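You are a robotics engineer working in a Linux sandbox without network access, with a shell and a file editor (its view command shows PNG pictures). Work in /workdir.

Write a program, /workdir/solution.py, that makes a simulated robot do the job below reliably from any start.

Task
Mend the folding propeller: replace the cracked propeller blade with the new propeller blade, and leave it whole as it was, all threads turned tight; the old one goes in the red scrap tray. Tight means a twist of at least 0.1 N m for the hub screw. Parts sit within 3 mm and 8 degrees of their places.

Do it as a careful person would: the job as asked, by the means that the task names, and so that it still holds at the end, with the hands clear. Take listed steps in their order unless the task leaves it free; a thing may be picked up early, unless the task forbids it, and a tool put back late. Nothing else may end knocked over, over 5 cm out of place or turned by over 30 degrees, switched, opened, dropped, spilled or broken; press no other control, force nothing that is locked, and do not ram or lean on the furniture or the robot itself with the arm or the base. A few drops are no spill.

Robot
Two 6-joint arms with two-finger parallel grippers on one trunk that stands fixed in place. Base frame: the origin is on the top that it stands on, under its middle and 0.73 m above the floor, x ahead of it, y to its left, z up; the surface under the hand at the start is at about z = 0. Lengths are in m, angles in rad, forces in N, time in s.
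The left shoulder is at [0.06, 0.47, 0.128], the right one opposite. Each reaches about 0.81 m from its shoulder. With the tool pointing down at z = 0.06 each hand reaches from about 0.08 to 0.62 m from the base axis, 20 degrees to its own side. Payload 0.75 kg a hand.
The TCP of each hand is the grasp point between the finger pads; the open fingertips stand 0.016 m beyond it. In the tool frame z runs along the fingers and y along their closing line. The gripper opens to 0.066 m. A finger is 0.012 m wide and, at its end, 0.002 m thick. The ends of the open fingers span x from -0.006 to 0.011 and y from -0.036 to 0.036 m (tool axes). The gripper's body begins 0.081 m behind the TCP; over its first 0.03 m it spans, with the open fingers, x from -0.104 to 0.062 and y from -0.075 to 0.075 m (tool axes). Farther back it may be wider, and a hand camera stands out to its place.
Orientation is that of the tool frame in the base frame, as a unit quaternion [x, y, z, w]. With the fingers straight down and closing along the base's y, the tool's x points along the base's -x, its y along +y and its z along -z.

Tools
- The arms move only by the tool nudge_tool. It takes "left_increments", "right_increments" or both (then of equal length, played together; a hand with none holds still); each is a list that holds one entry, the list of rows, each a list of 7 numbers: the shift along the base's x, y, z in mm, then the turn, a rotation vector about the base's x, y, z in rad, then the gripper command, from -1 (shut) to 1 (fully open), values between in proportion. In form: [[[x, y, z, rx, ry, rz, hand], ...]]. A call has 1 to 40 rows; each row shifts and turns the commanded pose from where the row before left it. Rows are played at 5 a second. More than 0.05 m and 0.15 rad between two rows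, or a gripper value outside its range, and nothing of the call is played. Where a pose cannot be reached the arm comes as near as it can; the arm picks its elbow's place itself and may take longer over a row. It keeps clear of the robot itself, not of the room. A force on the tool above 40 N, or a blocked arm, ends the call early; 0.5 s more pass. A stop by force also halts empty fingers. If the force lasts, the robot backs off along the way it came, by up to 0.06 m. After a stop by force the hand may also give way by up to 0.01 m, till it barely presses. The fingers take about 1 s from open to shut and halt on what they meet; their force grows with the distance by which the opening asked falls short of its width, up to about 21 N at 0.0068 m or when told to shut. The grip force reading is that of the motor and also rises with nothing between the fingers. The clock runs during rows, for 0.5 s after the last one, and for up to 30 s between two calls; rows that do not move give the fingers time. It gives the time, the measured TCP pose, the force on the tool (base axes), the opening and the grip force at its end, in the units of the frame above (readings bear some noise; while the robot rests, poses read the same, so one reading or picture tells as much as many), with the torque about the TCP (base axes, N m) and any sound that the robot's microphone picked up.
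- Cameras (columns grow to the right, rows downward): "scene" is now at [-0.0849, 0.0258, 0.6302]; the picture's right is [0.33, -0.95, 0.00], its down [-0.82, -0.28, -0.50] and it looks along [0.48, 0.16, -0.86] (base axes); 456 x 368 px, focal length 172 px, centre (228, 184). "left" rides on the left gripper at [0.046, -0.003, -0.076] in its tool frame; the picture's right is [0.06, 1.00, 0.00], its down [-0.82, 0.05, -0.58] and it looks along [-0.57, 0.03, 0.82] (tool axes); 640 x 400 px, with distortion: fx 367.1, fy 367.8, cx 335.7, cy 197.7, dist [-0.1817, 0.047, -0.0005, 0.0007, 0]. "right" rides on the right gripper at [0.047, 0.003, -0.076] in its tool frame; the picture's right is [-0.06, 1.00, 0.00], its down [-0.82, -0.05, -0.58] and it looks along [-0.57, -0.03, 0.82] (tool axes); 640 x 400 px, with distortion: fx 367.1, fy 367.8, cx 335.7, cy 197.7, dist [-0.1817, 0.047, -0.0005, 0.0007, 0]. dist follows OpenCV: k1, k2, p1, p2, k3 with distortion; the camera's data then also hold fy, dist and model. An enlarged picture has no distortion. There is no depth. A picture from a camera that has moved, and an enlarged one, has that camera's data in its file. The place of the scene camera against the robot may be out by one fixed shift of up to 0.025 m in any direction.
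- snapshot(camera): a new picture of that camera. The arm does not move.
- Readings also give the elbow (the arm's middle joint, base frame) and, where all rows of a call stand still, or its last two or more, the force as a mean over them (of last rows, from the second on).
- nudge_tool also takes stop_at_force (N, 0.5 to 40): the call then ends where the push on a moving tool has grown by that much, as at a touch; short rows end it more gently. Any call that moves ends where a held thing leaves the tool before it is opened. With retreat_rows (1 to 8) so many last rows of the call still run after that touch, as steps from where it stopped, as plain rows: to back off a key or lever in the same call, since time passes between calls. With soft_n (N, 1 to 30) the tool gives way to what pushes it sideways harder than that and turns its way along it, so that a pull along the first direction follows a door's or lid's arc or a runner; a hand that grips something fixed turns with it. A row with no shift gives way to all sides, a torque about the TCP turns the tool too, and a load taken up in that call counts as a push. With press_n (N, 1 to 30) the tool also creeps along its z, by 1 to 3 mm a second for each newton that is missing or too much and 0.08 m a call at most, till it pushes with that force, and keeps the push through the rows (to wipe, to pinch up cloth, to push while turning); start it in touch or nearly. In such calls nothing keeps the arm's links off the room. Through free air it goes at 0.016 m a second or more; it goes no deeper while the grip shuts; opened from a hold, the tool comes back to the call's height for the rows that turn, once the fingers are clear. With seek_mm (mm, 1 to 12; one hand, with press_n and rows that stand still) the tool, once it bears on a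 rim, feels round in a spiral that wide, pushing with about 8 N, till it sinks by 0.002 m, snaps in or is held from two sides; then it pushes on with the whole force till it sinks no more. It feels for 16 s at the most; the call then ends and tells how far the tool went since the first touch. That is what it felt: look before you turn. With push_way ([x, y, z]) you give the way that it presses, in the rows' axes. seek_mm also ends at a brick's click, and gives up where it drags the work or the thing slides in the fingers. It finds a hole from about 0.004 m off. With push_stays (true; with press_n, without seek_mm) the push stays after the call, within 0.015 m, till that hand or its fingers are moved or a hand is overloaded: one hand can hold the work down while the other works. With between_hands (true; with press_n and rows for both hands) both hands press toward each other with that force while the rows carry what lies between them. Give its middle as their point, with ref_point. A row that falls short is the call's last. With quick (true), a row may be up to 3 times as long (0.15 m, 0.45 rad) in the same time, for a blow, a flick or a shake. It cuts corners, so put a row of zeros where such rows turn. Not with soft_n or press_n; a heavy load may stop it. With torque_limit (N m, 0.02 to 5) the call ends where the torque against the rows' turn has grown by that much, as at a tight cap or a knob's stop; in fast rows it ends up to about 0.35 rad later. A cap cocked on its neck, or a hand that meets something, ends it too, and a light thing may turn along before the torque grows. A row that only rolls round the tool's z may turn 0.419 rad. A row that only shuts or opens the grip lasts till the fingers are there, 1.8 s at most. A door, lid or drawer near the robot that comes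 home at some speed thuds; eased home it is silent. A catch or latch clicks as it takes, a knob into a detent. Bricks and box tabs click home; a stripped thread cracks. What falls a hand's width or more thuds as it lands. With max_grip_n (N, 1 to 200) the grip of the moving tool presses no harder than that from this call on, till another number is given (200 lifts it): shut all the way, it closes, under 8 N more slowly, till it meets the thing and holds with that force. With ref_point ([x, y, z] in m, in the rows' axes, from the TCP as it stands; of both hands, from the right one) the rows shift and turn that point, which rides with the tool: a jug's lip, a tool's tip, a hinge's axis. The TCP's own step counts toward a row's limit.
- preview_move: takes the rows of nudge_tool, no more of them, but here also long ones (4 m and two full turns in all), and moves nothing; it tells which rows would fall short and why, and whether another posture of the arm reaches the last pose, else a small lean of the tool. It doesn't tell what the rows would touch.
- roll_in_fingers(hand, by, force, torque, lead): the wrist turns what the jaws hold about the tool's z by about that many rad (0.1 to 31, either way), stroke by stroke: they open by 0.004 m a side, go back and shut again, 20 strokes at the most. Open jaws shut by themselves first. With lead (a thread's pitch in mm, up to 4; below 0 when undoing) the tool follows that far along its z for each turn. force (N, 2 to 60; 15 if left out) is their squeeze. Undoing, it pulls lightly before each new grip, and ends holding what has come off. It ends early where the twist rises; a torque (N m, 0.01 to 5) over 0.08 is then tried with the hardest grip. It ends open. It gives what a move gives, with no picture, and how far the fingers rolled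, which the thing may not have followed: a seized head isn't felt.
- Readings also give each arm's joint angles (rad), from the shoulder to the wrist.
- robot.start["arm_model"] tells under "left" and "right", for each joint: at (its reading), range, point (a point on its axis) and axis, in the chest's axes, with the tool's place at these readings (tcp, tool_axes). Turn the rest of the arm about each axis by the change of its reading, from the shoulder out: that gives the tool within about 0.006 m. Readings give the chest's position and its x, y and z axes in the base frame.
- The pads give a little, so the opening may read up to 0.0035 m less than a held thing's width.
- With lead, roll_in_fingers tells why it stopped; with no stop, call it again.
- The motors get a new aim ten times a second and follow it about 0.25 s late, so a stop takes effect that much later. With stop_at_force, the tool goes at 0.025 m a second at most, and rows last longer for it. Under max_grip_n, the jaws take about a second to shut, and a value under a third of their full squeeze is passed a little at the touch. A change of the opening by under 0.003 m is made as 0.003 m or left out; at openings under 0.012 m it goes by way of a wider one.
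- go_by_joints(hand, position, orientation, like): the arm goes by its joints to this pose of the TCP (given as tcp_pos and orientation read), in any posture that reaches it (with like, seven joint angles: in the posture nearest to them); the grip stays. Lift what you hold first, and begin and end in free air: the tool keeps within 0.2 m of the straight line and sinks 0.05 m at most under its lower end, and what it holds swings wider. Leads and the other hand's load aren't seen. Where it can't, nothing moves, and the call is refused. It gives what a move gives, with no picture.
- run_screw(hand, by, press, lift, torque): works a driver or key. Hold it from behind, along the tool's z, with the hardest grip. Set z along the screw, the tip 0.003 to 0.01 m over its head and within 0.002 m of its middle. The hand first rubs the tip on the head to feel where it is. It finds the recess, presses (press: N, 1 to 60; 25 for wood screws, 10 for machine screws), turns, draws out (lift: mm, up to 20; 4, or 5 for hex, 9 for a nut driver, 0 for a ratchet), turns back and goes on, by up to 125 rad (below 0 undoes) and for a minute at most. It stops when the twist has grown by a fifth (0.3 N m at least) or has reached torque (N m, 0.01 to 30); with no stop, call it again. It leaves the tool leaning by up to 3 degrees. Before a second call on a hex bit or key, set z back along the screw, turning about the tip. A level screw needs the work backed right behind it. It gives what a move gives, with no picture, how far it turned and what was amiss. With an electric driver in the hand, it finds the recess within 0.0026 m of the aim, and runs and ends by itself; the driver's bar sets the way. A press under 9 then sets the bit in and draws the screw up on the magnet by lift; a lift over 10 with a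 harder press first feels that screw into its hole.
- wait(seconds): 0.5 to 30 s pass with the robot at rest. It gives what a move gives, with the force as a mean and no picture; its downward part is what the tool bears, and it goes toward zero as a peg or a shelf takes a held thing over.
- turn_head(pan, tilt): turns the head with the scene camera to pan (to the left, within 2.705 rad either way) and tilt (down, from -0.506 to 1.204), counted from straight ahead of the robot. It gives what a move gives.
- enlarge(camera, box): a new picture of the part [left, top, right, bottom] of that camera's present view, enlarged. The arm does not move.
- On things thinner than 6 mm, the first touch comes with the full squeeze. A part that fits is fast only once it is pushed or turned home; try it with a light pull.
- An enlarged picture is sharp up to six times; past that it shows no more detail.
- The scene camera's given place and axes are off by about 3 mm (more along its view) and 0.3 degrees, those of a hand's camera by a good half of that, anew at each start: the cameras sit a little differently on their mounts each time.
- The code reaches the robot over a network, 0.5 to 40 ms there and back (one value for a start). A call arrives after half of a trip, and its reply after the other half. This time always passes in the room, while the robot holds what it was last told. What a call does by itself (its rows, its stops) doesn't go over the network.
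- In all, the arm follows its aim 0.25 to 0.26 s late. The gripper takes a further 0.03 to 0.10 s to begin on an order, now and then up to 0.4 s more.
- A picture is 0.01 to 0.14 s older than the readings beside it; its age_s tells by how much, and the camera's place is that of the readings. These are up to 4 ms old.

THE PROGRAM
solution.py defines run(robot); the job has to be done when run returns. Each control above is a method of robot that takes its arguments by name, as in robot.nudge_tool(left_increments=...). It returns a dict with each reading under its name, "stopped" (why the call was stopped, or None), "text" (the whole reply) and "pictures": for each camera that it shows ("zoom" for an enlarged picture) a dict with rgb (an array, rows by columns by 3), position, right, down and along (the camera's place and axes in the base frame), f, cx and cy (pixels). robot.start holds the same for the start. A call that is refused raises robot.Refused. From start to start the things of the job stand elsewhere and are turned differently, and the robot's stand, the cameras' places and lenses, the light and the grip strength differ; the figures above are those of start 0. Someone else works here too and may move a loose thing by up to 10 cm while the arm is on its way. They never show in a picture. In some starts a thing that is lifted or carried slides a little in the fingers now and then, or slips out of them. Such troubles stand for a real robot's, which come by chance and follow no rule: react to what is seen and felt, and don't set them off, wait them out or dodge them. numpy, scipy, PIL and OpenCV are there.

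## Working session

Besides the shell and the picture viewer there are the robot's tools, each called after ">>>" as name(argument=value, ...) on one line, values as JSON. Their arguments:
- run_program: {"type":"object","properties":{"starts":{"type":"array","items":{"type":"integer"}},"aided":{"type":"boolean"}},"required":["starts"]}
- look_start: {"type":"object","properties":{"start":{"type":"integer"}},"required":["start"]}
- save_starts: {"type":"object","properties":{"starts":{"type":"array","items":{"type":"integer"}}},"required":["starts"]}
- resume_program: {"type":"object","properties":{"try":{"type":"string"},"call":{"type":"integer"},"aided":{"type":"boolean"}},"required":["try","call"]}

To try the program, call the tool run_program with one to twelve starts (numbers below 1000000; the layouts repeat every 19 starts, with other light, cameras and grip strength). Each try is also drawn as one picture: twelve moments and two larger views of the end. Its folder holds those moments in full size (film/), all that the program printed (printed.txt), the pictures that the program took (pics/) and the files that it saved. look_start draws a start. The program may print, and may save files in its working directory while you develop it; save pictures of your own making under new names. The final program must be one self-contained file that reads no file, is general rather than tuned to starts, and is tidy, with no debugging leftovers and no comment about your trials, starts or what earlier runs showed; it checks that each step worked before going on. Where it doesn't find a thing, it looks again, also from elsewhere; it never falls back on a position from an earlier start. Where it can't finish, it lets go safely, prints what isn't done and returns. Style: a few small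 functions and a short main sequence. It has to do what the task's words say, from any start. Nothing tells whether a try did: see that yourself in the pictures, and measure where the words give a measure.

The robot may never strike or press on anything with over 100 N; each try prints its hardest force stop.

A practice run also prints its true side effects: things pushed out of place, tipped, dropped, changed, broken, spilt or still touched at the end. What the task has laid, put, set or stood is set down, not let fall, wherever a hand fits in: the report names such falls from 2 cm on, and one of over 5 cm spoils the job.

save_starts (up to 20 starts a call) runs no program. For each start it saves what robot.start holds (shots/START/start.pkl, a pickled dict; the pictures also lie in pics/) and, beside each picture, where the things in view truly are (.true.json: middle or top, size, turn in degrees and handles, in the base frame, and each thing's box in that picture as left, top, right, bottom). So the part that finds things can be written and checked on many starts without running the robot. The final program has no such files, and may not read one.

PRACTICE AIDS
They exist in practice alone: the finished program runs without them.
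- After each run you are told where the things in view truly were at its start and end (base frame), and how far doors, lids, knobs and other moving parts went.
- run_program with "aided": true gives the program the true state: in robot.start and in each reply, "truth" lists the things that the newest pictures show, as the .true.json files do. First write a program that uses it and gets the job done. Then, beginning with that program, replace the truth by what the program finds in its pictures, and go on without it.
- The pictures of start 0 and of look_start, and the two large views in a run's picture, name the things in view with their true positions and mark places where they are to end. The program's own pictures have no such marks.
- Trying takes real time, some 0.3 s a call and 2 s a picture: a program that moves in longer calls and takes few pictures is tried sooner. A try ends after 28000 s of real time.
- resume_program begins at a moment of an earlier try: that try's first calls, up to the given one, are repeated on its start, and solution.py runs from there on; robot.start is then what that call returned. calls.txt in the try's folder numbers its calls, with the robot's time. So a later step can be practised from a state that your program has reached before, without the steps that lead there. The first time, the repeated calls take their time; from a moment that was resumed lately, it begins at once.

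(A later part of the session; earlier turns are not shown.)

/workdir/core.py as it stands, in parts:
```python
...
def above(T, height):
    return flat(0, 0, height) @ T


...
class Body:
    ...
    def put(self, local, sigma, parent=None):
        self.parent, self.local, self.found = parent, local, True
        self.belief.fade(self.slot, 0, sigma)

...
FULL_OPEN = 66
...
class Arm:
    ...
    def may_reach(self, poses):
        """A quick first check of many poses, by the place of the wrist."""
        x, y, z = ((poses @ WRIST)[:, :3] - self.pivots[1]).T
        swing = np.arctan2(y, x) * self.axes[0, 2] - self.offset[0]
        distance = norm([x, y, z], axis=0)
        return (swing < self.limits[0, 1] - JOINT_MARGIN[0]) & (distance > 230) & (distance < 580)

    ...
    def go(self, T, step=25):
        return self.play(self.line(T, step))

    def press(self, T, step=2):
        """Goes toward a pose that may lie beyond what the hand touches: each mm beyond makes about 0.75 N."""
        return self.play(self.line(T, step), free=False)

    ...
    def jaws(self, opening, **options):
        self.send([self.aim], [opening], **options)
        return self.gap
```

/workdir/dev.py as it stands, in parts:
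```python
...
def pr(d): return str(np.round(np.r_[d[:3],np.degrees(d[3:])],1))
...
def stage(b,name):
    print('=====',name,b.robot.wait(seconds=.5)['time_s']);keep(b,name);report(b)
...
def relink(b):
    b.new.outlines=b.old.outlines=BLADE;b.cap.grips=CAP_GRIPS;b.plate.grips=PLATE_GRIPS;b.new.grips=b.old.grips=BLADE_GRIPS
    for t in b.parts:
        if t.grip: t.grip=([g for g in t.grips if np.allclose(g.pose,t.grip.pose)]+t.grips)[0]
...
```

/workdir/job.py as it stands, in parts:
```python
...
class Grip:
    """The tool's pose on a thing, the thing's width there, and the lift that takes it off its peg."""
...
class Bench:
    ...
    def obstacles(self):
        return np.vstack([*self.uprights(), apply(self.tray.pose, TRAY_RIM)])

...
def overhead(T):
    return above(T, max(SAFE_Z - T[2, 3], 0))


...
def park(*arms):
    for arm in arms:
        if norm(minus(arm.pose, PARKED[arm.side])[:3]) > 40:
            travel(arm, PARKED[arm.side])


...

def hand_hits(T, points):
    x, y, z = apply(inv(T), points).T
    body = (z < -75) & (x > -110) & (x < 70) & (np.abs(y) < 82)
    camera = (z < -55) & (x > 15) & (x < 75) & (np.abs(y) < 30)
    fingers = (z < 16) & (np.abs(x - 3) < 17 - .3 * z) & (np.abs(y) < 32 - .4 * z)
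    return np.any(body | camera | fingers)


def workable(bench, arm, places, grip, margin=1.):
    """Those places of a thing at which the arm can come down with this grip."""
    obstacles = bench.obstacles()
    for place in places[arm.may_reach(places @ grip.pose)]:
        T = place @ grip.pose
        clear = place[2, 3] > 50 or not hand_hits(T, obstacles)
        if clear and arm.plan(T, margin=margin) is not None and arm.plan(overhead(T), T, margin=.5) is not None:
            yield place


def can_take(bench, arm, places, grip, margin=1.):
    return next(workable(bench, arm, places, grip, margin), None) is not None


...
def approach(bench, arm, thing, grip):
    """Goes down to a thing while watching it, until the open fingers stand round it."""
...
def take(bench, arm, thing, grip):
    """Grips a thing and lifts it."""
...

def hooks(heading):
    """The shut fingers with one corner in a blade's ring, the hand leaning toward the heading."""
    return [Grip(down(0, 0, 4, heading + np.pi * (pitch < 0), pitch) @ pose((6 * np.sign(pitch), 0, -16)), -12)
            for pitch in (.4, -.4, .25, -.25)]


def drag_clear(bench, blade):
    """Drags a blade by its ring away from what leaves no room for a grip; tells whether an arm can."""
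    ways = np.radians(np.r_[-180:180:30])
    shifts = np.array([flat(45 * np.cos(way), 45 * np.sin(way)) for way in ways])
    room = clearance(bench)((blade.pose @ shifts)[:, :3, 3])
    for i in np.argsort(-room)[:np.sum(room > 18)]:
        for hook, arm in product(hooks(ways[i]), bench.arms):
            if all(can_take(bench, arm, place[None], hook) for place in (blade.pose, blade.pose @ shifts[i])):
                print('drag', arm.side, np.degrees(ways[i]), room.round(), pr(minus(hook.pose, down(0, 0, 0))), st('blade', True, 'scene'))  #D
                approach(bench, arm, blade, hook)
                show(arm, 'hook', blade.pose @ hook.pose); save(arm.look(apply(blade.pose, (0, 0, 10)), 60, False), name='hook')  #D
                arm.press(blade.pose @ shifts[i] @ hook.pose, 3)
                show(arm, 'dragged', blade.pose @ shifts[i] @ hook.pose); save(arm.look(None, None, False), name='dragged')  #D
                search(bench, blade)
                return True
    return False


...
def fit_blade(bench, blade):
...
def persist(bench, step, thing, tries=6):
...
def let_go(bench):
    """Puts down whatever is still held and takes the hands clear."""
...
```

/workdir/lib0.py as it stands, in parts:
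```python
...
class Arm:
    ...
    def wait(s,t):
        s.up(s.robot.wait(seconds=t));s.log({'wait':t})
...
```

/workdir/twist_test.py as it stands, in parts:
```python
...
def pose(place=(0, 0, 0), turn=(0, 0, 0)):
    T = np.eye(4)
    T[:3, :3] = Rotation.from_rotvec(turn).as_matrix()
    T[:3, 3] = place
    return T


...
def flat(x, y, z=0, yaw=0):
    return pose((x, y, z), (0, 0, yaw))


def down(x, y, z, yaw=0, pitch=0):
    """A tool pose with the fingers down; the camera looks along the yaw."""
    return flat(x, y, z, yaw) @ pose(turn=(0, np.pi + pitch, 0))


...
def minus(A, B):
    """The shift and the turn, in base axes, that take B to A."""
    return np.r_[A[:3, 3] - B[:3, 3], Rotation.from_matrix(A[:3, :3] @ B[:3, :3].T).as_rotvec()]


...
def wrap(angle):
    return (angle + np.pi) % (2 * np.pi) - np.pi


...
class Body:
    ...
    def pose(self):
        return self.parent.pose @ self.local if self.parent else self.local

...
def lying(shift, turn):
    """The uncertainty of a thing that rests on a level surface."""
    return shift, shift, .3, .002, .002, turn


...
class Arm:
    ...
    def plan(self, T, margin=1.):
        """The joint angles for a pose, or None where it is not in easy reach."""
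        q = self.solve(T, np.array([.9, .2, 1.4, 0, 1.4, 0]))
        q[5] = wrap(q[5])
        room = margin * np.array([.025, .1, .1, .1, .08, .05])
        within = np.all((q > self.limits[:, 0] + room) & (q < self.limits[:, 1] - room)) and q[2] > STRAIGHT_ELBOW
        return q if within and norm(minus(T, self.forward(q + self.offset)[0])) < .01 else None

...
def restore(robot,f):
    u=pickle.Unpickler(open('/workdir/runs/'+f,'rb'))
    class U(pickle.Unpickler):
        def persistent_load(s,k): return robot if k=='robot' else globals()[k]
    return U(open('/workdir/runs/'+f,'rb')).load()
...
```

View /workdir/runs/121_start161/film.png

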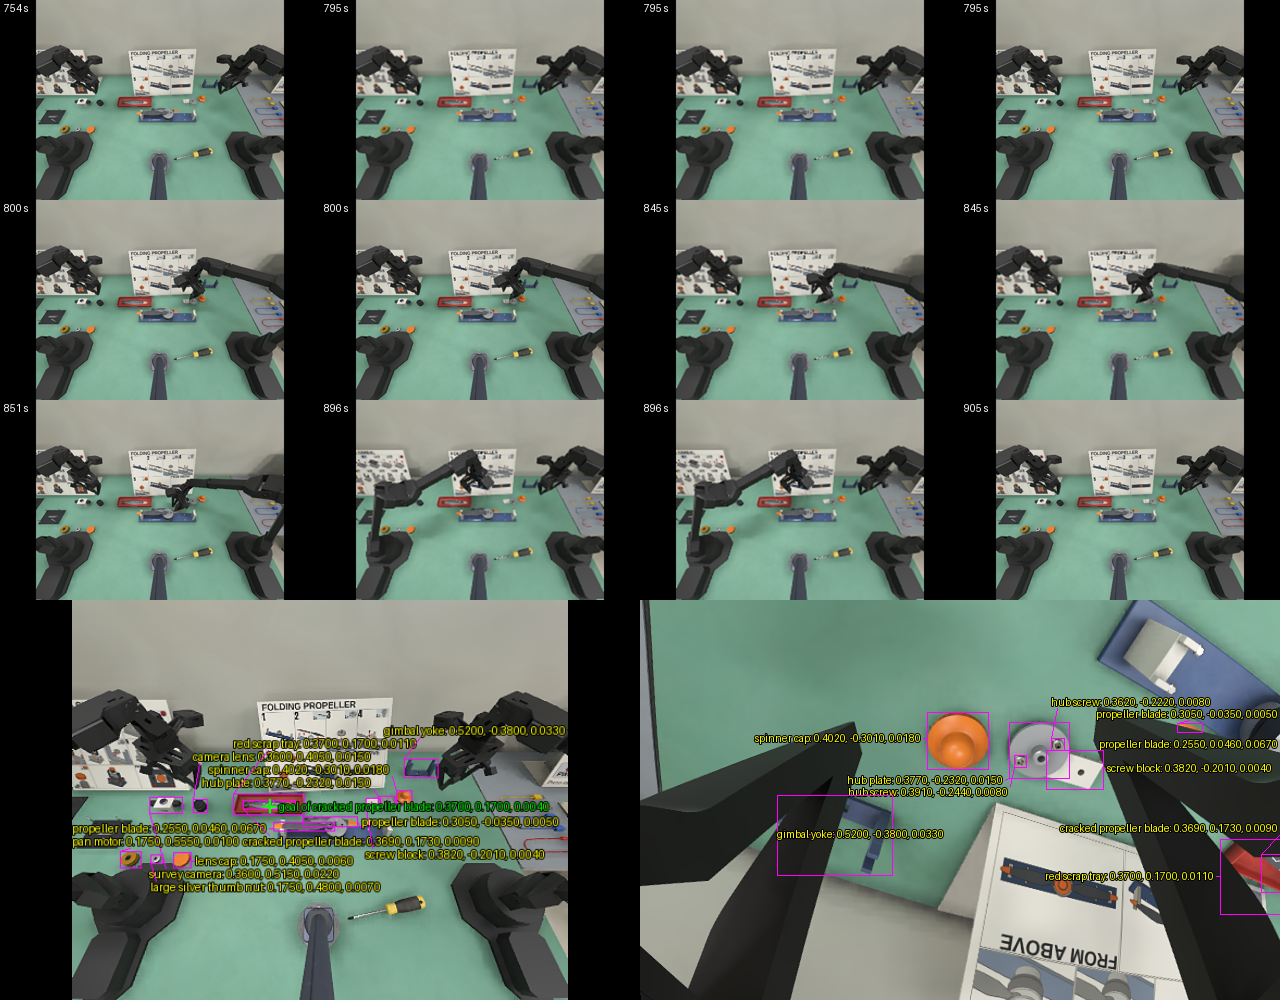

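```bash
cd /workdir && ls -t tools | head -12; grep -l "OFF" tools/*.py | head -3; sed -n 1,14p $(grep -l "restore" $(ls -t tools/*.py) | head -1); grep -n "^BLADE_GRIPS\|^RING_GRIP\|^EDGE_GRIPS\|^def down\|^def blade_grip\|^def ring_grip" -A6 core.py models.py job.py | cut -c1-190; grep -n "def uprights" -A10 job.py; grep -n "^def search" -A32 job.py
```

```text
turns.py
plan.py
hubst.py
cover.py
blk.py
t.py
tf.py
cset.py
e1.py
ed.py
relay.py
off.py
tools/off.py
from off import *
import time,off,multiprocessing as mp
L=pickle.load(open('/workdir/layouts.pkl','rb'));G=off.__dict__;P=builtins.print;out=[];G['print']=lambda *a:None
G['Grip']=type('Grip',(),{'__new__':lambda c,*a:object.__new__(c)}) ;b=restore(None,'101_start100/end.pkl')
b.new.grip=b.old.grip=None;relink(b);b.screws=[Screw(-18),Screw(18)]
for t in (b.jig,b.tray,b.cap,b.plate,b.old,b.new): t.found=True;t.fallen=False
for a in b.arms: a.limits[4,0]=STRAIGHT_WRIST
b.parts=[b.cap,b.plate,b.old,b.new]
def edge(bench,blade,side=1):
    spots, uprights = relay_spots(bench,40), bench.obstacles()
    for grip, arm in product(EDGE_GRIPS, bench.arms):
        near = arm.may_reach(spots @ grip.pose) & can_take(bench, arm, blade.pose[None], grip)
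        for spot in spots[near]:
            path=tipping(spot, grip, side)
core.py:40:def down(x, y, z, yaw=0, pitch=0):
core.py-41-    """A tool pose with the fingers down; the camera looks along the yaw."""
core.py-42-    return flat(x, y, z, yaw) @ pose(turn=(0, np.pi + pitch, 0))
core.py-43-
core.py-44-
core.py-45-def above(T, height):
core.py-46-    return flat(0, 0, height) @ T
--
job.py:32:BLADE_GRIPS = [pinch(0, 3, 24, flip + skew, pitch) for pitch, skew in LEANS for flip in (0, np.pi)]
job.py:33:EDGE_GRIPS = {side: [pinch(x, -2.5, width, flip, pitch) for pitch in (0, .25, .45, -.25, .6, -.45) for flip in (0, np.pi)]
job.py-34-              for side, x, width in ((1, 104, 28), (-1, 70, 33))}
job.py-35-PLATE_GRIPS = [pinch(1.5, 6, 15, 0, pitch, 40) for pitch in (0, -.2, -.35)]
job.py-36-CAP_GRIPS = [pinch(0, 17, 27.5, yaw, lift=45) for yaw in np.radians([15, -45, 75])]
job.py:37:RING_GRIP = BLADE_GRIPS[0]
job.py-38-
job.py-39-
job.py-40-class Bench:
job.py-41-    """The robot's parts and the things of the job."""
job.py-42-
job.py-43-    def __init__(self, robot):
--
job.py:379:def blade_grips(blade):
job.py-380-    """The grips that suit a blade where it is; up by the hub the hand has to stay nearly upright."""
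job.py-381-    lean = .3 if blade.pose[2, 3] > 50 else .7
job.py-382-    return [RING_GRIP] if blade.parent else [grip for grip in blade.grips if -(blade.pose @ grip.pose)[2, 2] > np.cos(lean)]
job.py-383-
job.py-384-
job.py-385-def ways_to_take(bench, thing, margin):
58:    def uprights(self):
59-        """What stands up from the jig's base, as convex hulls; nothing before the jig has been found."""
60-        seats = [OTHER_SEAT] + [BLADE_SEAT] * (self.jig in (self.old.parent, self.new.parent))
61-        hulls = UPRIGHTS + [apply(seat, BLADE_BOX) for seat in seats]
62-        return [apply(self.jig.pose, hull) for hull in hulls if self.jig.found]
63-
64-    def obstacles(self):
65-        return np.vstack([*self.uprights(), apply(self.tray.pose, TRAY_RIM)])
66-
67-    def holder(self, thing):
68-        return thing.parent if thing.parent in self.arms and thing.parent.gap > 4 else None
229:def search(bench, thing):
230-    """Finds a thing on the hub or on the table, round where it last was."""
231-    if thing.parent and on_hub(bench, thing):
232-        return
233-    views = views_round(bench, middle_of(thing))
234-    first = next(views)
235-    if not (locate(bench, thing, first) or locate_hidden(bench, thing, [first, *views])):
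236-        raise Failure(f'the {thing.name} was not found')
237-
238-
239-def head_likeness(view, centres):
240-    """How much each point is like the middle of a screw's top, whose face ends in two circular edges."""
241-    level = view.circles(centres, (2.7, 4.1, 3, 4.4), 64)
242-    across, middle = level[:, 2:] - level[:, :2], level[:, 2:] + level[:, :2]
243-    along = .45 * (np.roll(middle, 1, 2) - np.roll(middle, -1, 2))
244-    return (across ** 2 / (across ** 2 + along ** 2 + .04 ** 2)).mean((1, 2))
245-
246-
247-def orient_plate(bench):
248-    """Finds by its screws how the plate is turned."""
249-    plate, arm = bench.plate, bench.right
250-    lookouts = (down(*plate.pose[:2, 3], SAFE_Z, yaw_of(plate.pose) + turn) @ pose((30, 0, 0)) for turn in (0, -1, 1, -2))
251-    travel(arm, next((T for T in lookouts if arm.plan(T) is not None), PARKED['right']))
252-    fit(arm.look(plate.pose[:3, 3], 170), plate, least=.2)
253-    view = arm.look(apply(plate.pose, (0, 0, 8)), 80)
254-    fit(view, plate, least=.2)
255-    tops = lathe(product(np.arange(16.5, 19.6, .3), (7.7, 11, 14.5)), n=360)
256-    likeness = head_likeness(view, apply(plate.pose, tops)).reshape(-1, 360).max(0)
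257-    likeness = (likeness + np.roll(maximum_filter1d(likeness, 9, mode='wrap'), 180)) / 2
258-    turn = wrap(2 * np.radians(likeness.argmax())) / 2
259-    print('orient %.0f %.2f' % (np.degrees(turn), likeness.max()))  #D
260-    if likeness.max() < .35:
261-        raise Failure('the screws are no longer in the hub plate')
```

```bash
cd /workdir && cat tools/off.py; sed -n 14,31p job.py; grep -n "^UPRIGHTS\|^BLADE_BOX\|^TRAY_RIM" -A3 models.py | cut -c1-180; cat > tools/hk.py <<'EOF'
from off import *
import off
G=off.__dict__;P=builtins.print
b=restore(None,'119_start161/fit_blade.pkl');relink(b)
P('jig',pr(minus(b.jig.pose,np.eye(4))),'tray',pr(minus(b.tray.pose,np.eye(4))))
yaw=np.radians(-93);ring=np.array([302,-36,0])-81.5*np.array([np.cos(yaw),np.sin(yaw),0])
T=flat(*ring,yaw);P('ring',ring)
ob=b.obstacles()
for way in range(-180,180,30):
    row=[]
    for h in hooks(np.radians(way)):
        H=T@h.pose;s=''
        s+='X' if hand_hits(H,ob) else '.'
        for a in b.arms: s+=a.side[0] if a.plan(H,margin=1) is not None else '-'
        row.append(s)
    P(way,round(np.degrees(wrap(yaw+np.radians(way)))),row)
EOF
cd tools && time python3 hk.py
```

```text
"""offline harness: from off import *"""
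import json,glob,sys,os
OFF=1
exec(''.join(open('/workdir/'+f).read() for f in ('core.py','models.py','job.py','dev.py')))
def pic(f):
    d=json.load(open(f[:-4]+'.json'));d['rgb']=cv2.imread(f)[:,:,::-1].copy();return d
def ortho(v,T,xs,ys,z,scale=4):
    X,Y=np.meshgrid(np.arange(*xs,1/scale),np.arange(*ys,1/scale)[::-1]);u=v.project(apply(T,np.dstack([X,Y,X*0+z]))).astype(np.float32)
    im=np.clip(cv2.remap(v.image,u[...,0],u[...,1],cv2.INTER_LINEAR)*1.3,0,255).astype(np.uint8)[:,:,::-1].copy()
    for x in range(int(np.ceil(xs[0]/10)*10),int(xs[1]),10):
        for y in range(int(np.ceil(ys[0]/5)*5),int(ys[1]),5): cv2.circle(im,(int((x-xs[0])*scale),int((ys[1]-y)*scale)),1,(0,255,255) if y else (255,0,255),-1)
        cv2.putText(im,str(x),(int((x-xs[0])*scale)-8,10),0,.33,(255,255,255))
    return im
    def __init__(self, place, width, lift=25):
        self.pose, self.width, self.lift = place, width, lift


class Screw:
    """A hub screw: its hole's x and its head's place on the plate, its turns out from its seat, its cross's angle."""

    def __init__(self, x):
        self.x, self.place, self.out, self.angle = x, (x, 0), 0., None


def pinch(x, height, width, yaw=0, pitch=0, lift=25):
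    """A grip by the place and the height of the fingertips."""
    return Grip(down(x, 0, height + 6 * abs(np.sin(pitch)), yaw, pitch) @ pose((0, 0, -16)), width, lift)


LEANS = [*product((0, .25, -.25, .45, -.45), (0, .35, -.35)), *product((.6, -.6), (0, .35, -.35)),
         *product((.45, -.45, .6, -.6), (.55, -.55))]
38:UPRIGHTS = [lathe([(32.5, 6), (32.5, 35), (32.5, 62), (3, 99)], n=12)] + [
39-    grid((-17, 0, 17), (152 * side, 164 * side), (6, 40, 72)) for side in (-1, 1)]
40:TRAY_RIM = np.vstack([grid(np.r_[-115:116:10], (-37.5, 37.5), [22]), grid((-115, 115), np.r_[-30:31:10], [22])])
41:BLADE_BOX = grid(np.r_[0:169:21], (-17, 17), (0, 10))
42-
43-BLADE_MIDDLE = (78, 0, 5)
44-PLATE_RESTS = [pose(), flat(0, 0, 7)]
jig [252.8 -49.5   0.1   0.1  -0.   -0.1] tray [368.7 171.6  -0.1  -0.    0.  -90.2]
ring [306.265  45.388   0.   ]
-180 87 ['Xl-', 'Xl-', 'Xl-', 'Xl-']
-150 117 ['X--', 'Xl-', 'X--', 'Xl-']
-120 147 ['Xl-', 'Xl-', 'Xlr', 'Xlr']
-90 177 ['Xlr', 'Xlr', 'Xlr', 'Xlr']
-60 -153 ['Xlr', 'Xlr', 'Xlr', 'Xlr']
-30 -123 ['Xlr', 'Xlr', 'Xlr', 'Xlr']
0 -93 ['Xlr', 'Xlr', 'Xlr', 'Xlr']
30 -63 ['Xlr', 'X-r', 'Xlr', 'X-r']
60 -33 ['Xlr', 'Xlr', 'Xlr', 'Xlr']
90 -3 ['.l-', 'Xl-', '.l-', '.l-']
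120 27 ['.l-', '.l-', 'Xl-', '.l-']
150 57 ['Xl-', 'Xl-', 'Xl-', 'Xl-']
real	0m1.283s
user	0m1.323s
sys	0m0.073s
```

```bash
cd /workdir && grep -n "^def overview" -A8 job.py; ls runs/121_start161/pics | tail -8; cat >> tools/hk.py <<'EOF'
P('full check')
for way in (60,75,90,105,120,135):
  for dist in (0,25,35,45):
    S=T@flat(dist*np.cos(np.radians(way)),dist*np.sin(np.radians(way)))
    row=[]
    for h in hooks(np.radians(way)):
        H=S@h.pose;a=b.left
        row.append(('X' if hand_hits(H,ob) else '.')+('m' if a.may_reach(H[None])[0] else '-')+('p' if a.plan(H,margin=1) is not None else '-')+('o' if a.plan(overhead(H),H,margin=.5) is not None else '-'))
    P(way,dist,row)
EOF
cd tools && python3 hk.py | sed -n '/full/,$p'; cd ..; grep -n "^def locate_hidden" -B32 -A30 job.py | cut -c1-170
```

```text
147:def overview(bench):
148-    park(*bench.arms)
149-    return table_view(bench)
150-
151-
152-def views_round(bench, point):
153-    """Pictures of the table near a point: by the head, then by each hand from several sides."""
154-    yield overview(bench)
155-    for arm in bench.arms[::-1]:
745_zoom.json
745_zoom.png
746_zoom.json
746_zoom.png
747_zoom.json
747_zoom.png
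748_zoom.json
748_zoom.png
full check
60 0 ['Xmp-', 'Xmp-', 'Xmpo', 'Xmpo']
60 25 ['X-p-', 'X-p-', 'Xmp-', 'Xmp-']
60 35 ['X---', '.---', 'Xmp-', 'Xmp-']
60 45 ['.---', '.---', '.-p-', '.-p-']
75 0 ['Xmpo', 'Xmpo', '.mpo', 'Xmpo']
75 25 ['Xmp-', 'Xmp-', 'Xmpo', 'Xmpo']
75 35 ['X-p-', 'X-p-', 'Xmp-', 'Xmp-']
75 45 ['X---', 'X---', 'Xmp-', 'Xmp-']
90 0 ['.mpo', 'Xmpo', '.mpo', '.mpo']
90 25 ['Xmpo', 'Xmpo', 'Xmpo', 'Xmpo']
90 35 ['Xmp-', 'Xmp-', 'Xmpo', 'Xmpo']
90 45 ['Xmp-', 'Xmp-', 'Xmpo', 'Xmpo']
105 0 ['.mpo', '.mpo', '.mpo', '.mpo']
105 25 ['Xmpo', 'Xmpo', 'Xmpo', 'Xmpo']
105 35 ['Xmpo', 'Xmpo', 'Xmpo', 'Xmpo']
105 45 ['Xmpo', 'Xmpo', 'Xmpo', 'Xmpo']
120 0 ['.mpo', '.mpo', 'Xmpo', '.mpo']
120 25 ['Xmpo', 'Xmpo', 'Xmpo', 'Xmpo']
120 35 ['Xmpo', 'Xmpo', 'Xmpo', 'Xmpo']
120 45 ['Xmpo', 'Xmpo', 'Xmpo', 'Xmpo']
135 0 ['Xmpo', 'Xmpo', 'Xmpo', 'Xmpo']
135 25 ['Xmpo', 'Xmpo', 'Xmpo', 'Xmpo']
135 35 ['Xmpo', 'Xmpo', 'Xmpo', 'Xmpo']
135 45 ['Xmpo', 'Xmpo', 'Xmpo', 'Xmpo']
170-
171-
172-def middle_of(thing):
173-    return apply(thing.pose, BLADE_MIDDLE if thing.outlines is BLADE else (0, 0, 0))
174-
175-
176-def twins(bench, thing):
177-    """The other blades, which might be taken for this one."""
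178-    others = [blade.pose for blade in (bench.old, bench.new) if blade.found and blade is not thing]
179-    return [apply(T, BLADE_BOX) for T in (*others, bench.jig.pose @ OTHER_SEAT) if thing.outlines is BLADE]
180-
181-
182-def headings(bench, thing):
183-    return [yaw_of(thing.pose)] if thing in (bench.cap, bench.plate) else np.arange(-np.pi, np.pi, .04)
184-
185-
186-def locate(bench, thing, view):
187-    """Searches one picture for a thing that lies in plain sight; tells whether it is there."""
188-    place, score = find([view.without(twins(bench, thing))], [*thing.marks, *thing.hints], thing.pose[:2, 3], 370,
189-                        headings(bench, thing))
190-    print('locate', thing.name, '%.2f' % score, pr(minus(place, np.eye(4)))); save(view, name='locate', pts=apply(place, np.vstack([p for p, _ in thing.marks])))  #D
191-    if score < (.85 if thing.fallen else .6):
192-        return False
193-    thing.put(place, lying(10, .06))
194-    if thing.grips and propped(view, thing):
195-        print('propped')  #D
196-        thing.put(above(place, 5), (10, 10, 7, .06, .08, .06))
197-    close = bench.head.look(place[:3, 3], 400).without(bench.uprights() * (thing is not bench.jig))
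198-    fit(close, thing, PLATE if thing is bench.plate else outlines_of(bench, thing), .25)
199-    return True
200-
201-
202:def locate_hidden(bench, thing, views):
203-    """Searches pictures from several sides for a thing that may be half hidden or lean; tells whether it is there."""
204-    views = [view.without(twins(bench, thing) or bench.uprights()) for view in views]
205-    dump_views(bench, thing, views)  #D
206-    place, score = find(views, [*thing.marks, *thing.hints], middle_of(thing), 240, headings(bench, thing), thing.rests, 3)
207-    print('leaning', thing.name, len(views), '%.2f' % score, apply(place, BLADE_MIDDLE if thing.hints else (0, 0, 0)).round(), 'yaw %.0f slope %.0f' % (np.degrees(yaw
208-    if score > .3:
209-        thing.put(place, (4, 4, 4, .1, .05, .05))
210-    return score > .3
211-
212-
213-def on_hub(bench, part):
214-    """Whether a part lies on the hub; a blade may lie beside its pin."""
215-    seat, is_blade = bench.jig.pose @ part.seat, part.outlines is BLADE
216-    travel(bench.right, seat @ part.grips[0].pose)
217-    view = bench.right.look() if is_blade else bench.right.look(seat[:3, 3], 110)
218-    if part is bench.plate and fit(view, bench.jig, [OTHER_RING], .5):
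219-        return False
220-    was = part.pose
221-    for aside in (0, 10, -10, 19, -19) if is_blade else [0]:
222-        part.put(part.seat @ flat(0, aside, 0, -aside / 140), (3, 3, 4, .08, .08, .06), bench.jig)
223-        if fit(view, part, least=.45) and agreement(view, part) > .5:
224-            return True
225-    part.put(was, np.zeros(6))
226-    return False
227-
228-
229-def search(bench, thing):
230-    """Finds a thing on the hub or on the table, round where it last was."""
231-    if thing.parent and on_hub(bench, thing):
232-        return
```

```bash
cd /workdir && python3 - <<'EOF'
s=open('job.py').read()
s=s.replace("def hand_hits(T, points):\n","def hand_hits(T, points, shut=False):\n")
s=s.replace("(np.abs(y) < 32 - .4 * z)","(np.abs(y) < (14 if shut else 32) - .4 * z)")
s=s.replace("clear = place[2, 3] > 50 or not hand_hits(T, obstacles)","clear = place[2, 3] > 50 or not hand_hits(T, obstacles, grip.width < 0)")
open('job.py','w').write(s)
EOF
cat > tools/hk.py <<'EOF'
from off import *
import off,time
G=off.__dict__;P=builtins.print
b=restore(None,'119_start161/fit_blade.pkl');relink(b)
yaw=np.radians(-93);ring=np.array([302,-36,0])-81.5*np.array([np.cos(yaw),np.sin(yaw),0])
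T=flat(*ring,yaw);P('ring',ring)
for way in range(-180,180,30):
    row=[]
    for hd in (way-30,way,way+30):
      for h in hooks(np.radians(hd)):
        S=T@flat(45*np.cos(np.radians(way)),45*np.sin(np.radians(way)))
        row.append(''.join(a.side[0] if all(can_take(b,a,p[None],h) for p in (T,S)) else '-' for a in b.arms))
      row.append('|')
    P(way,S[:2,3].round(),*row)
EOF
cd tools && time python3 hk.py
```

```text
ring [306.265  45.388   0.   ]
-180 [309.  90.] -- -- l- -- | -- -- l- -- | -- -- -- -- |
-150 [286.  85.] -- -- -- -- | -- -- -- -- | -- -- -- -- |
-120 [269.  70.] -- -- -- -- | -- -- -- -- | -- -- -- -- |
-90 [261.  48.] -- -- -- -- | -- -- -- -- | -- -- -- -- |
-60 [266.  25.] -- -- -- -- | -- -- -- -- | -- -- -- -- |
-30 [282.   8.] -- -- -- -- | -- -- -- -- | -- -- -- -- |
0 [304.   0.] -- -- -- -- | -- -- -- -- | -- -- -- -- |
30 [327.   5.] -- -- -- -- | -r -r -- -r | -- -- -- -- |
60 [344.  21.] -r -r -- -r | -- -- -- -- | -- -- -- -- |
90 [351.  43.] -- -- -- -- | -- -- -- -- | -- -- -- -- |
120 [346.  66.] -- -- -- -- | -- -- -- -- | -- -- -- -- |
150 [331.  83.] -- -- -- -- | -- -- -- -- | -- -- -- -- |
real	0m1.419s
user	0m1.523s
sys	0m0.063s
```

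```bash
cd /workdir && python3 - <<'EOF'
s=open('job.py').read()
a=s.index("def hooks(heading):");b=s.index("def drag_clear")
s=s[:a]+'''def hooks(way):
    """The shut fingers with one corner in a blade's ring, the hand leaning roughly the way it is to pull."""
    return [Grip(down(0, 0, 4, way + skew + np.pi * (pitch < 0), pitch) @ pose((6 * np.sign(pitch), 0, -16)), -12)
            for skew in (0, -.5, .5) for pitch in (.4, -.4, .25, -.25)]


'''+s[b:]
open('job.py','w').write(s)
EOF
cat > e.py <<'EOF'
def main(robot):
    robot=Spy(robot);b=restore(robot,'119_start161/fit_blade.pkl');relink(b)
    r=robot.wait(seconds=.5)
    for a in b.arms:
        a.take(r);a.lost=True;a.aim=a.q+a.sag
    park(*b.arms)
    b.new.put(flat(348,0,0,-np.pi/2),lying(1,.01))
    stage(b,'fit_blade');persist(b,fit_blade,b.new)
    let_go(b);stage(b,'end')
EOF
./mk
```

```text
(no output)
```

>>> resume_program(try="118_start161", call=594, aided=true)

```text
start 161: the program ran to its end; ended at 1075 s after 228 calls; force stops 0; side effects: none; picture: runs/122_start161/film.png
truly, at the start (base frame, m): propeller blade middle [0.255, 0.046, 0.067], turned 90.0 degrees; propeller blade middle [0.164, 0.031, 0.005], turned -69.0 degrees; hub plate middle [0.255, -0.05, 0.08], turned -90.0 degrees; spinner cap middle [0.255, -0.05, 0.094], turned -90.0 degrees; cracked propeller blade middle [0.255, -0.146, 0.067], turned -90.0 degrees; scrap top [0.37, 0.17, 0.004], turned -90.0 degrees; red scrap tray middle [0.37, 0.17, 0.011], turned -90.0 degrees; propeller leaflet middle [0.531, -0.024, 0.133], turned -87.0 degrees; screw block middle [0.382, -0.201, 0.004], turned -83.0 degrees; cross screwdriver middle [0.037, -0.174, 0.015], turned 102.0 degrees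; camera lens middle [0.36, 0.405, 0.015], turned -90.0 degrees; lens cap middle [0.175, 0.405, 0.006], turned -90.0 degrees
truly, at the end (base frame, m): propeller blade middle [0.255, 0.046, 0.067], turned 90.0 degrees; propeller blade middle [0.305, -0.035, 0.005], turned -94.0 degrees; hub plate middle [0.377, -0.232, 0.015], turned -36.0 degrees; hub screw middle [0.362, -0.222, 0.008], turned 94.0 degrees; hub screw middle [0.391, -0.244, 0.008], turned 139.0 degrees; spinner cap middle [0.402, -0.301, 0.018], turned -90.0 degrees; cracked propeller blade middle [0.369, 0.173, 0.009], turned -91.0 degrees; scrap top [0.37, 0.17, 0.004], turned -90.0 degrees; red scrap tray middle [0.37, 0.17, 0.011], turned -90.0 degrees; propeller leaflet middle [0.531, -0.024, 0.133], turned -87.0 degrees; camera lens middle [0.36, 0.405, 0.015], turned -90.0 degrees; screw block middle [0.382, -0.201, 0.004], turned -83.0 degrees; lens cap middle [0.175, 0.405, 0.006], turned -90.0 degrees; survey camera middle [0.36, 0.515, 0.022], turned -90.0 degrees; large silver thumb nut middle [0.175, 0.48, 0.007], turned -90.0 degrees; pan motor middle [0.175, 0.555, 0.01], turned -90.0 degrees
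Trying again: the new blade is not where it was
Trying again: the new blade is not where it was
Trying again: the new blade is not where it was
Trying again: the new blade is not where it was
Trying again: the new blade is not where it was
Trying again: the new blade is not where it was
CRASH Failure('it went wrong too often')
```

```bash
cd /workdir && cp solution_final_111.py solution.py; R=$(ls -d runs/*_start161 | tail -1); echo $R; grep -v '^  fit.*True' $R/log.txt | grep -v 'TRUTH\|agree' | cut -c1-260 | tail -50; ls $R | grep -E 'hook|drag'
```

```text
runs/122_start161
===== fit_blade 756.2
  fit1 new blade False 0 112 rel [0. 0. 0. 0. 0. 0.] at [348.   0.   0.   0.   0. -90.]
Trying again: the new blade is not where it was
locate new blade 0.43 [ 368.  -174.     0.     0.     0.   -76.9]
leaning new blade 9 0.78 [305. -36.   5.] yaw -93 slope 0
drag right 59.99999999999999 [ 0.  0.  0.  0.  0.  0.  0.  8. 29. 15.  0.  0.] [ 0.6  0.4 21.1 -6.3 22.3 30.9] [(255, 46, 67, 90, 0), (305, -35, 5, -94, 0), (369, 173, 9, -91, 0)]
  fit5 new blade False 0 1 rel [0. 0. 0. 0. 0. 0.] at [306.5  43.2  -0.9   0.8  -0.9 -92.9]
Trying again: the new blade is not where it was
locate new blade 0.42 [ 368.5 -174.8    0.     0.     0.   -76.9]
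leaning new blade 9 0.69 [305. -35.   5.] yaw -93 slope 0
drag right 59.99999999999999 [ 0.  0.  0.  0.  0.  0.  0.  8. 28. 13.  0.  0.] [ 0.6  0.4 21.1 -6.3 22.3 30.9] [(255, 46, 67, 90, 0), (305, -35, 5, -94, 0), (369, 173, 9, -91, 0)]
  fit9 new blade False 0 0 rel [0. 0. 0. 0. 0. 0.] at [306.8  43.5  -1.3   0.3  -0.8 -92.9]
Trying again: the new blade is not where it was
locate new blade 0.43 [ 368.8 -174.5    0.     0.     0.   -76.9]
leaning new blade 9 0.70 [305. -37.   5.] yaw -93 slope 0
drag right 59.99999999999999 [ 0.  0.  0.  0.  0.  0.  0.  7. 28. 16.  0.  0.] [ 0.6  0.4 21.1 -6.3 22.3 30.9] [(255, 46, 67, 90, 0), (305, -35, 5, -94, 0), (369, 173, 9, -91, 0)]
  fit13 new blade False 0 1 rel [0. 0. 0. 0. 0. 0.] at [307.6  42.6  -0.9   1.1  -1.7 -93.3]
Trying again: the new blade is not where it was
locate new blade 0.42 [ 371.6 -173.4    0.     0.     0.   -79.2]
leaning new blade 9 0.71 [305. -35.   5.] yaw -93 slope 0
drag right 59.99999999999999 [ 0.  0.  0.  0.  0.  0.  0.  8. 29. 13.  0.  0.] [ 0.6  0.4 21.1 -6.3 22.3 30.9] [(255, 46, 67, 90, 0), (305, -35, 5, -94, 0), (369, 173, 9, -91, 0)]
  fit17 new blade False 1 1 rel [0. 0. 0. 0. 0. 0.] at [307.3  42.6  -0.6   0.7  -1.  -93. ]
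Trying again: the new blade is not where it was
locate new blade 0.44 [ 369.3 -173.4    0.     0.     0.   -79.2]
leaning new blade 9 0.69 [305. -35.   5.] yaw -93 slope 0
drag right 59.99999999999999 [ 0.  0.  0.  0.  0.  0.  0.  8. 29. 14.  0.  0.] [ 0.6  0.4 21.1 -6.3 22.3 30.9] [(255, 46, 67, 90, 0), (305, -35, 5, -94, 0), (369, 173, 9, -91, 0)]
  fit21 new blade False 0 1 rel [0. 0. 0. 0. 0. 0.] at [307.   43.1  -0.9   1.1  -1.1 -93.1]
Trying again: the new blade is not where it was
Traceback (most recent call last):
  File "solution.py", line 1755, in run
    try: (globals().get('main') or _run)(robot)
         ~~~~~~~~~~~~~~~~~~~~~~~~~~~~~~~^^^^^^^
  File "solution.py", line 1772, in main
    stage(b,'fit_blade');persist(b,fit_blade,b.new)
                         ~~~~~~~^^^^^^^^^^^^^^^^^^^
  File "solution.py", line 1615, in persist
    raise Failure('it went wrong too often')
<run_path>.Failure: it went wrong too often
```

```bash
cd /workdir && R=runs/122_start161; sed -n 1,16p $R/log.txt | cut -c1-170; ls $R | grep '^v' | head -12; grep -n "^def sight" -A16 job.py
```

```text
===== fit_blade 756.2
  TRUTH ('cracked', [(369, 173, 9, -91, 0)]) ('blade', [(255, 46, 67, 90, 0), (305, -35, 5, -94, 0), (369, 173, 9, -91, 0)]) ('hub plate', [(377, -232, 15, -36, 0)]) ('hu
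  fit1 new blade False 0 112 rel [0. 0. 0. 0. 0. 0.] at [348.   0.   0.   0.   0. -90.]
Trying again: the new blade is not where it was
  TRUTH ('cracked', [(369, 173, 9, -91, 0)]) ('blade', [(255, 46, 67, 90, 0), (305, -35, 5, -94, 0), (369, 173, 9, -91, 0)]) ('hub plate', [(377, -232, 15, -36, 0)]) ('hu
locate new blade 0.43 [ 368.  -174.     0.     0.     0.   -76.9]
leaning new blade 9 0.78 [305. -36.   5.] yaw -93 slope 0
drag right 59.99999999999999 [ 0.  0.  0.  0.  0.  0.  0.  8. 29. 15.  0.  0.] [ 0.6  0.4 21.1 -6.3 22.3 30.9] [(255, 46, 67, 90, 0), (305, -35, 5, -94, 0), (369, 173, 9,
  fit3 new blade True 106 119 rel [-1.8 -2.6  0.3 -0.8  1.3  1.1] at [307.   43.2  -0.6   1.3  -1.4 -93.7]
  agree new blade [1.   1.   0.86 1.  ]
  fit4 new blade True 56 75 rel [-0.6 -0.3  0.5  0.2 -0.5 -1. ] at [306.5  43.2  -0.9   0.8  -0.9 -92.9]
  agree new blade [1. 1. 1. 1.]
  fit5 new blade False 0 1 rel [0. 0. 0. 0. 0. 0.] at [306.5  43.2  -0.9   0.8  -0.9 -92.9]
Trying again: the new blade is not where it was
  TRUTH ('cracked', [(369, 173, 9, -91, 0)]) ('blade', [(255, 46, 67, 90, 0), (305, -35, 5, -94, 0), (369, 173, 9, -91, 0)]) ('hub plate', [(377, -232, 15, -36, 0)]) ('hu
locate new blade 0.42 [ 368.5 -174.8    0.     0.     0.   -76.9]
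v001_new_blade.png
v002_locate.png
v003_new_blade.png
v004_new_blade.png
v005_new_blade.png
v006_locate.png
v007_new_blade.png
v008_new_blade.png
v009_new_blade.png
v010_locate.png
v011_new_blade.png
v012_new_blade.png
135:def sight(bench, arm, thing, point=None, width=None, least=.25):
136-    """Measures a thing by a hand's camera; tells whether it is there, as far as the camera can see."""
137-    view = arm.look(point, width)
138-    if not width and sum(len(view.outline(hull)[1]) for hull, _ in placed(thing, thing.outlines)) < 30:
139-        return True
140-    return fit(view, thing, outlines_of(bench, thing), least) and agreement(view, thing) > .5
141-
142-
143-def table_view(bench):
144-    return bench.head.look(TABLE_MIDDLE, 900).without(bench.uprights())
145-
146-
147-def overview(bench):
148-    park(*bench.arms)
149-    return table_view(bench)
150-
151-
```

```bash
cd /workdir && R=runs/122_start161; python3 -c "
import cv2,numpy as np
ims=[cv2.imread('$R/v00%d_new_blade.png'%i) for i in (3,4,5)]
ims=[cv2.resize(i,(int(i.shape[1]*330/i.shape[0]),330)) for i in ims]
cv2.imwrite('/tmp/h.png',np.hstack(ims))"
```

```text
(no output)
```

View /tmp/h.png

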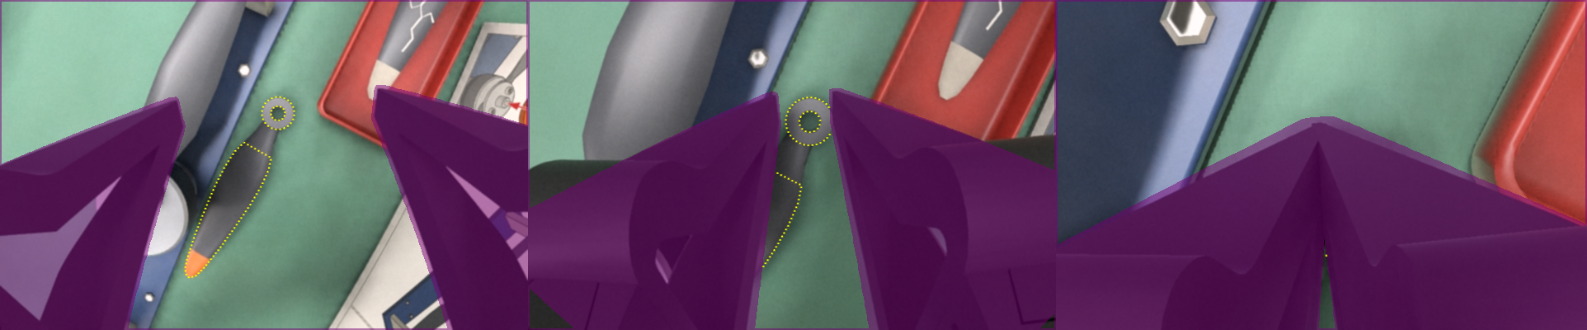

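```bash
cd /workdir && python3 - <<'EOF'
s=open('job.py').read()
s=s.replace("hand_hits(T, obstacles, grip.width < 0)","hand_hits(T, obstacles, shut=not grip.width)")
s=s.replace("@ pose((6 * np.sign(pitch), 0, -16)), -12)","@ pose((6 * np.sign(pitch), 0, -16)), 0)")
s=s.replace("""                approach(bench, arm, blade, hook)
""","""                approach(bench, arm, blade, Grip(above(hook.pose, 12), 16))
                arm.jaws(0)
                arm.press(blade.pose @ hook.pose)
""")
s=s.replace("""name='dragged')  #D
""","""name='dragged')  #D
                arm.go(above(arm.pose, 40), 4)
                arm.jaws(FULL_OPEN)
""")
open('job.py','w').write(s)
EOF
grep -n "def press" -A16 core.py; grep -n "def jaws" -A14 core.py; grep -n "def go" -A22 core.py; grep -n "^def park" -A10 job.py;  ./mk
```

```text
586:    def press(self, T, step=2):
587-        """Goes toward a pose that may lie beyond what the hand touches: each mm beyond makes about 0.75 N."""
588-        return self.play(self.line(T, step), free=False)
589-
590-    def wiggle(self, size=3):
591-        """Circles the aim, which frees the joints from their friction and lets a part slide off a chamfer."""
592-        T = self.pose
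593-        steps = [self.solve(flat(size * np.cos(a), size * np.sin(a)) @ T, self.q) - self.q for a in np.arange(8) * np.pi / 2]
594-        self.send([self.aim + step + np.sign(step) * self.band * .7 for step in steps] + [self.aim])
595-
596-    def swing(self, T, step=30):
597-        """Goes to a pose in free air, at an even height and within the joints' limits."""
598-        q, height = self.plan(T, margin=.3), self.pose[2, 3]
599-        if q is None:
600-            raise Failure(f'the {self.side} arm cannot reach {T[:3, 3].round()}')
601-        poses = [self.forward(between)[0] for between in np.linspace(self.q, q, 9)]
602-        ways = np.array([minus(B, A) for A, B in zip(poses, poses[1:])])
638:    def jaws(self, opening, **options):
639-        self.send([self.aim], [opening], **options)
640-        return self.gap
583:    def go(self, T, step=25):
584-        return self.play(self.line(T, step))
585-
586-    def press(self, T, step=2):
587-        """Goes toward a pose that may lie beyond what the hand touches: each mm beyond makes about 0.75 N."""
588-        return self.play(self.line(T, step), free=False)
589-
590-    def wiggle(self, size=3):
591-        """Circles the aim, which frees the joints from their friction and lets a part slide off a chamfer."""
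592-        T = self.pose
593-        steps = [self.solve(flat(size * np.cos(a), size * np.sin(a)) @ T, self.q) - self.q for a in np.arange(8) * np.pi / 2]
594-        self.send([self.aim + step + np.sign(step) * self.band * .7 for step in steps] + [self.aim])
595-
596-    def swing(self, T, step=30):
597-        """Goes to a pose in free air, at an even height and within the joints' limits."""
598-        q, height = self.plan(T, margin=.3), self.pose[2, 3]
599-        if q is None:
600-            raise Failure(f'the {self.side} arm cannot reach {T[:3, 3].round()}')
601-        poses = [self.forward(between)[0] for between in np.linspace(self.q, q, 9)]
602-        ways = np.array([minus(B, A) for A, B in zip(poses, poses[1:])])
603-        count = int(8 * max(norm(ways[:, :3], axis=1).max() / step, norm(ways[:, 3:], axis=1).max() / .11)) + 1
604-        qs = []
605-        for between, z in zip(np.linspace(self.q, q, count + 1), np.linspace(height, T[2, 3], count + 1)):
88:def park(*arms):
89-    for arm in arms:
90-        if norm(minus(arm.pose, PARKED[arm.side])[:3]) > 40:
91-            travel(arm, PARKED[arm.side])
92-
93-
94-# ---------------------------------------------------------------- finding things
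95-
96-def calibrate_fingers(arm):
97-    """Finds where the camera sits relative to the fingertips, by each finger and then by both."""
98-    fingers = Body(arm.belief, 'fingers', [(finger(arm.gap, side, 50), 'dark') for side in (-1, 1)])
--
328:def parking_spots(bench, part):
329-    """Bare places for a round part, the best first: in easy reach of the right arm, out of the way of the blades."""
330-    room, spots = clearance(bench), grid(np.arange(100, 560, 10), np.arange(-480, -130, 10), [0])
331-    reach = norm(spots[:, :2] - bench.right.pivots[0, :2], axis=1)
332-    merit = (np.minimum(room(spots), 60) - .04 * np.abs(reach - 380)) * (reach > 280)
333-    for other, distance in ((bench.jig, 150), (bench.cap, 100)):
334-        merit[norm(spots - other.pose[:3, 3] * [1, 1, 0], axis=1) < distance] = 0
335-    yaw = yaw_of(bench.jig.pose @ part.seat)
336-    return np.reshape([flat(*spots[i], yaw) for i in np.argsort(-merit) if merit[i] > 30], (-1, 4, 4))
337-
338-
```

>>> resume_program(try="118_start161", call=594, aided=true)

```text
start 161: the program ran to its end; ended at 990 s after 165 calls; force stops 0; side effects: none; picture: runs/123_start161/film.png
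truly, at the start (base frame, m): propeller blade middle [0.255, 0.046, 0.067], turned 90.0 degrees; propeller blade middle [0.164, 0.031, 0.005], turned -69.0 degrees; hub plate middle [0.255, -0.05, 0.08], turned -90.0 degrees; spinner cap middle [0.255, -0.05, 0.094], turned -90.0 degrees; cracked propeller blade middle [0.255, -0.146, 0.067], turned -90.0 degrees; scrap top [0.37, 0.17, 0.004], turned -90.0 degrees; red scrap tray middle [0.37, 0.17, 0.011], turned -90.0 degrees; propeller leaflet middle [0.531, -0.024, 0.133], turned -87.0 degrees; screw block middle [0.382, -0.201, 0.004], turned -83.0 degrees; cross screwdriver middle [0.037, -0.174, 0.015], turned 102.0 degrees; camera lens middle [0.36, 0.405, 0.015], turned -90.0 degrees; lens cap middle [0.175, 0.405, 0.006], turned -90.0 degrees
truly, at the end (base frame, m): propeller blade middle [0.255, 0.046, 0.067], turned 90.0 degrees; propeller blade middle [0.254, -0.146, 0.067], turned -90.0 degrees; hub plate middle [0.377, -0.232, 0.015], turned -36.0 degrees; hub screw middle [0.391, -0.244, 0.008], turned 139.0 degrees; spinner cap middle [0.402, -0.301, 0.018], turned -90.0 degrees; cracked propeller blade middle [0.369, 0.173, 0.009], turned -91.0 degrees; scrap top [0.37, 0.17, 0.004], turned -90.0 degrees; camera lens middle [0.36, 0.405, 0.015], turned -90.0 degrees; lens cap middle [0.175, 0.405, 0.006], turned -90.0 degrees; screw block middle [0.382, -0.201, 0.004], turned -83.0 degrees; red scrap tray middle [0.37, 0.17, 0.011], turned -90.0 degrees; survey camera middle [0.36, 0.515, 0.022], turned -90.0 degrees; large silver thumb nut middle [0.175, 0.48, 0.007], turned -90.0 degrees; gimbal yoke middle [0.52, -0.38, 0.033], turned -92.0 degrees; pan motor middle [0.175, 0.555,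 0.01], turned -90.0 degrees; cross screwdriver middle [0.037, -0.174, 0.015], turned 102.0 degrees
Trying again: the new blade is not where it was
```

```bash
cd /workdir && cp solution_final_111.py solution.py; R=$(ls -d runs/*_start161 | tail -1); echo $R; grep -v '^  fit.*True' $R/log.txt | grep -v 'TRUTH\|agree' | cut -c1-230 | tail -50; ls $R | grep -E 'hook|drag'; python3 -c "
import cv2,numpy as np,glob
fs=sorted(glob.glob('$R/v*_hook.png')+glob.glob('$R/v*_dragged.png'))[:4]
ims=[cv2.imread(f) for f in fs]
ims=[cv2.resize(i,(int(i.shape[1]*300/i.shape[0]),300)) for i in ims]
cv2.imwrite('/tmp/h.png',np.hstack(ims))"
```

```text
runs/123_start161
===== fit_blade 756.2
  fit1 new blade False 0 112 rel [-0.   0.2  0.1  0.  -0.  -0. ] at [348.   -0.2  -0.    0.   -0.  -90. ]
Trying again: the new blade is not where it was
locate new blade 0.42 [ 368.  -174.2    0.     0.     0.   -76.9]
leaning new blade 9 0.80 [305. -36.   5.] yaw -93 slope 0
drag right 59.99999999999999 [ 0.  0.  0.  0.  0.  0.  0.  8. 29. 15.  0.  0.] [ 0.6  0.4 21.1 -6.3 22.3 30.9] [(255, 46, 67, 90, 0), (305, -35, 5, -94, 0), (369, 173, 9, -91, 0)]
hook r t837 [ 0.1 -0.2  3.4  0.   0.  -0.2] F [-4.2 -8.1 -1. ] gap 0.0  
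dragged r t842 [ 1.6 -1.1  1.2 -0.3  0.1 -0.4] F [-6.8 -9.5 -1.6] gap 0.0  
locate new blade 0.42 [ 368.8 -174.7    0.     0.     0.   -76.9]
leaning new blade 9 0.84 [312. -45.   5.] yaw -102 slope 0
hand over new blade left 7 to [ 372.  -16.    0.   -0.   -0. -105.] right 0
at l t912 [ 0.8 -1.2  0.4 -0.2 -0.  -0.2] F [ 2.7 -4.1 -0.4] gap 35.9  
shut l t913 [ 1.2 -1.7  0.4 -0.3 -0.2 -0.2] F [ 3.7 -5.3  0. ] gap 23.4  
up l t915 [ 2.1 -1.1 -2.   0.2  0.1  0.1] F [ 3.3 -3.4 -3.4] gap 23.4  
in hand new blade [ 1.2  0.2  2.5  0.2 -1.3  0.8] gap 23.4 [(255, 46, 67, 90, 0), (353, -91, 33, -106, 1), (369, 173, 9, -91, 0)]
set l t926 [ 0.3 -0.4  0.4 -0.2 -0.2 -0.1] F [-0.7 -1.8 -0.7] gap 23.4  
at r t952 [ 0.5  1.4  1.  -0.   0.   0.2] F [-0.2 -0.4 -1.3] gap 35.9  
shut r t953 [0.7 1.7 1.6 0.  0.  0.2] F [-6.9 -9.2 -0.2] gap 23.4  
up r t955 [ 1.   2.1 -0.4  0.2 -0.  -0. ] F [ 3.9  5.9 -1.4] gap 23.4  
in hand new blade [-1.   0.1  1.  -0.   0.1 -0.6] gap 23.4 [(255, 46, 67, 90, 0), (255, -147, 97, -89, 0), (369, 173, 9, -91, 0)]
in [ 0.4  0.1  3.7 -0.   0.2  0.4] [-1.2, -2.6, -4.4] [(255, -146, 73, -90, 1), (369, 173, 9, -91, 0)]
seated [-0.1  0.1 -1.5 -0.   0.3  0.4] [0.1, 0.2, -1.3] [(255, -146, 68, -90, 1), (369, 173, 9, -91, 0)]
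left [-0.   0.6 -0.   0.  -0.  -0.7] [0.1, 1.3, -0.2] [(254, -146, 67, -90, 0), (369, 173, 9, -91, 0)]
===== end 989.8
v006_hook.png
v007_dragged.png
```

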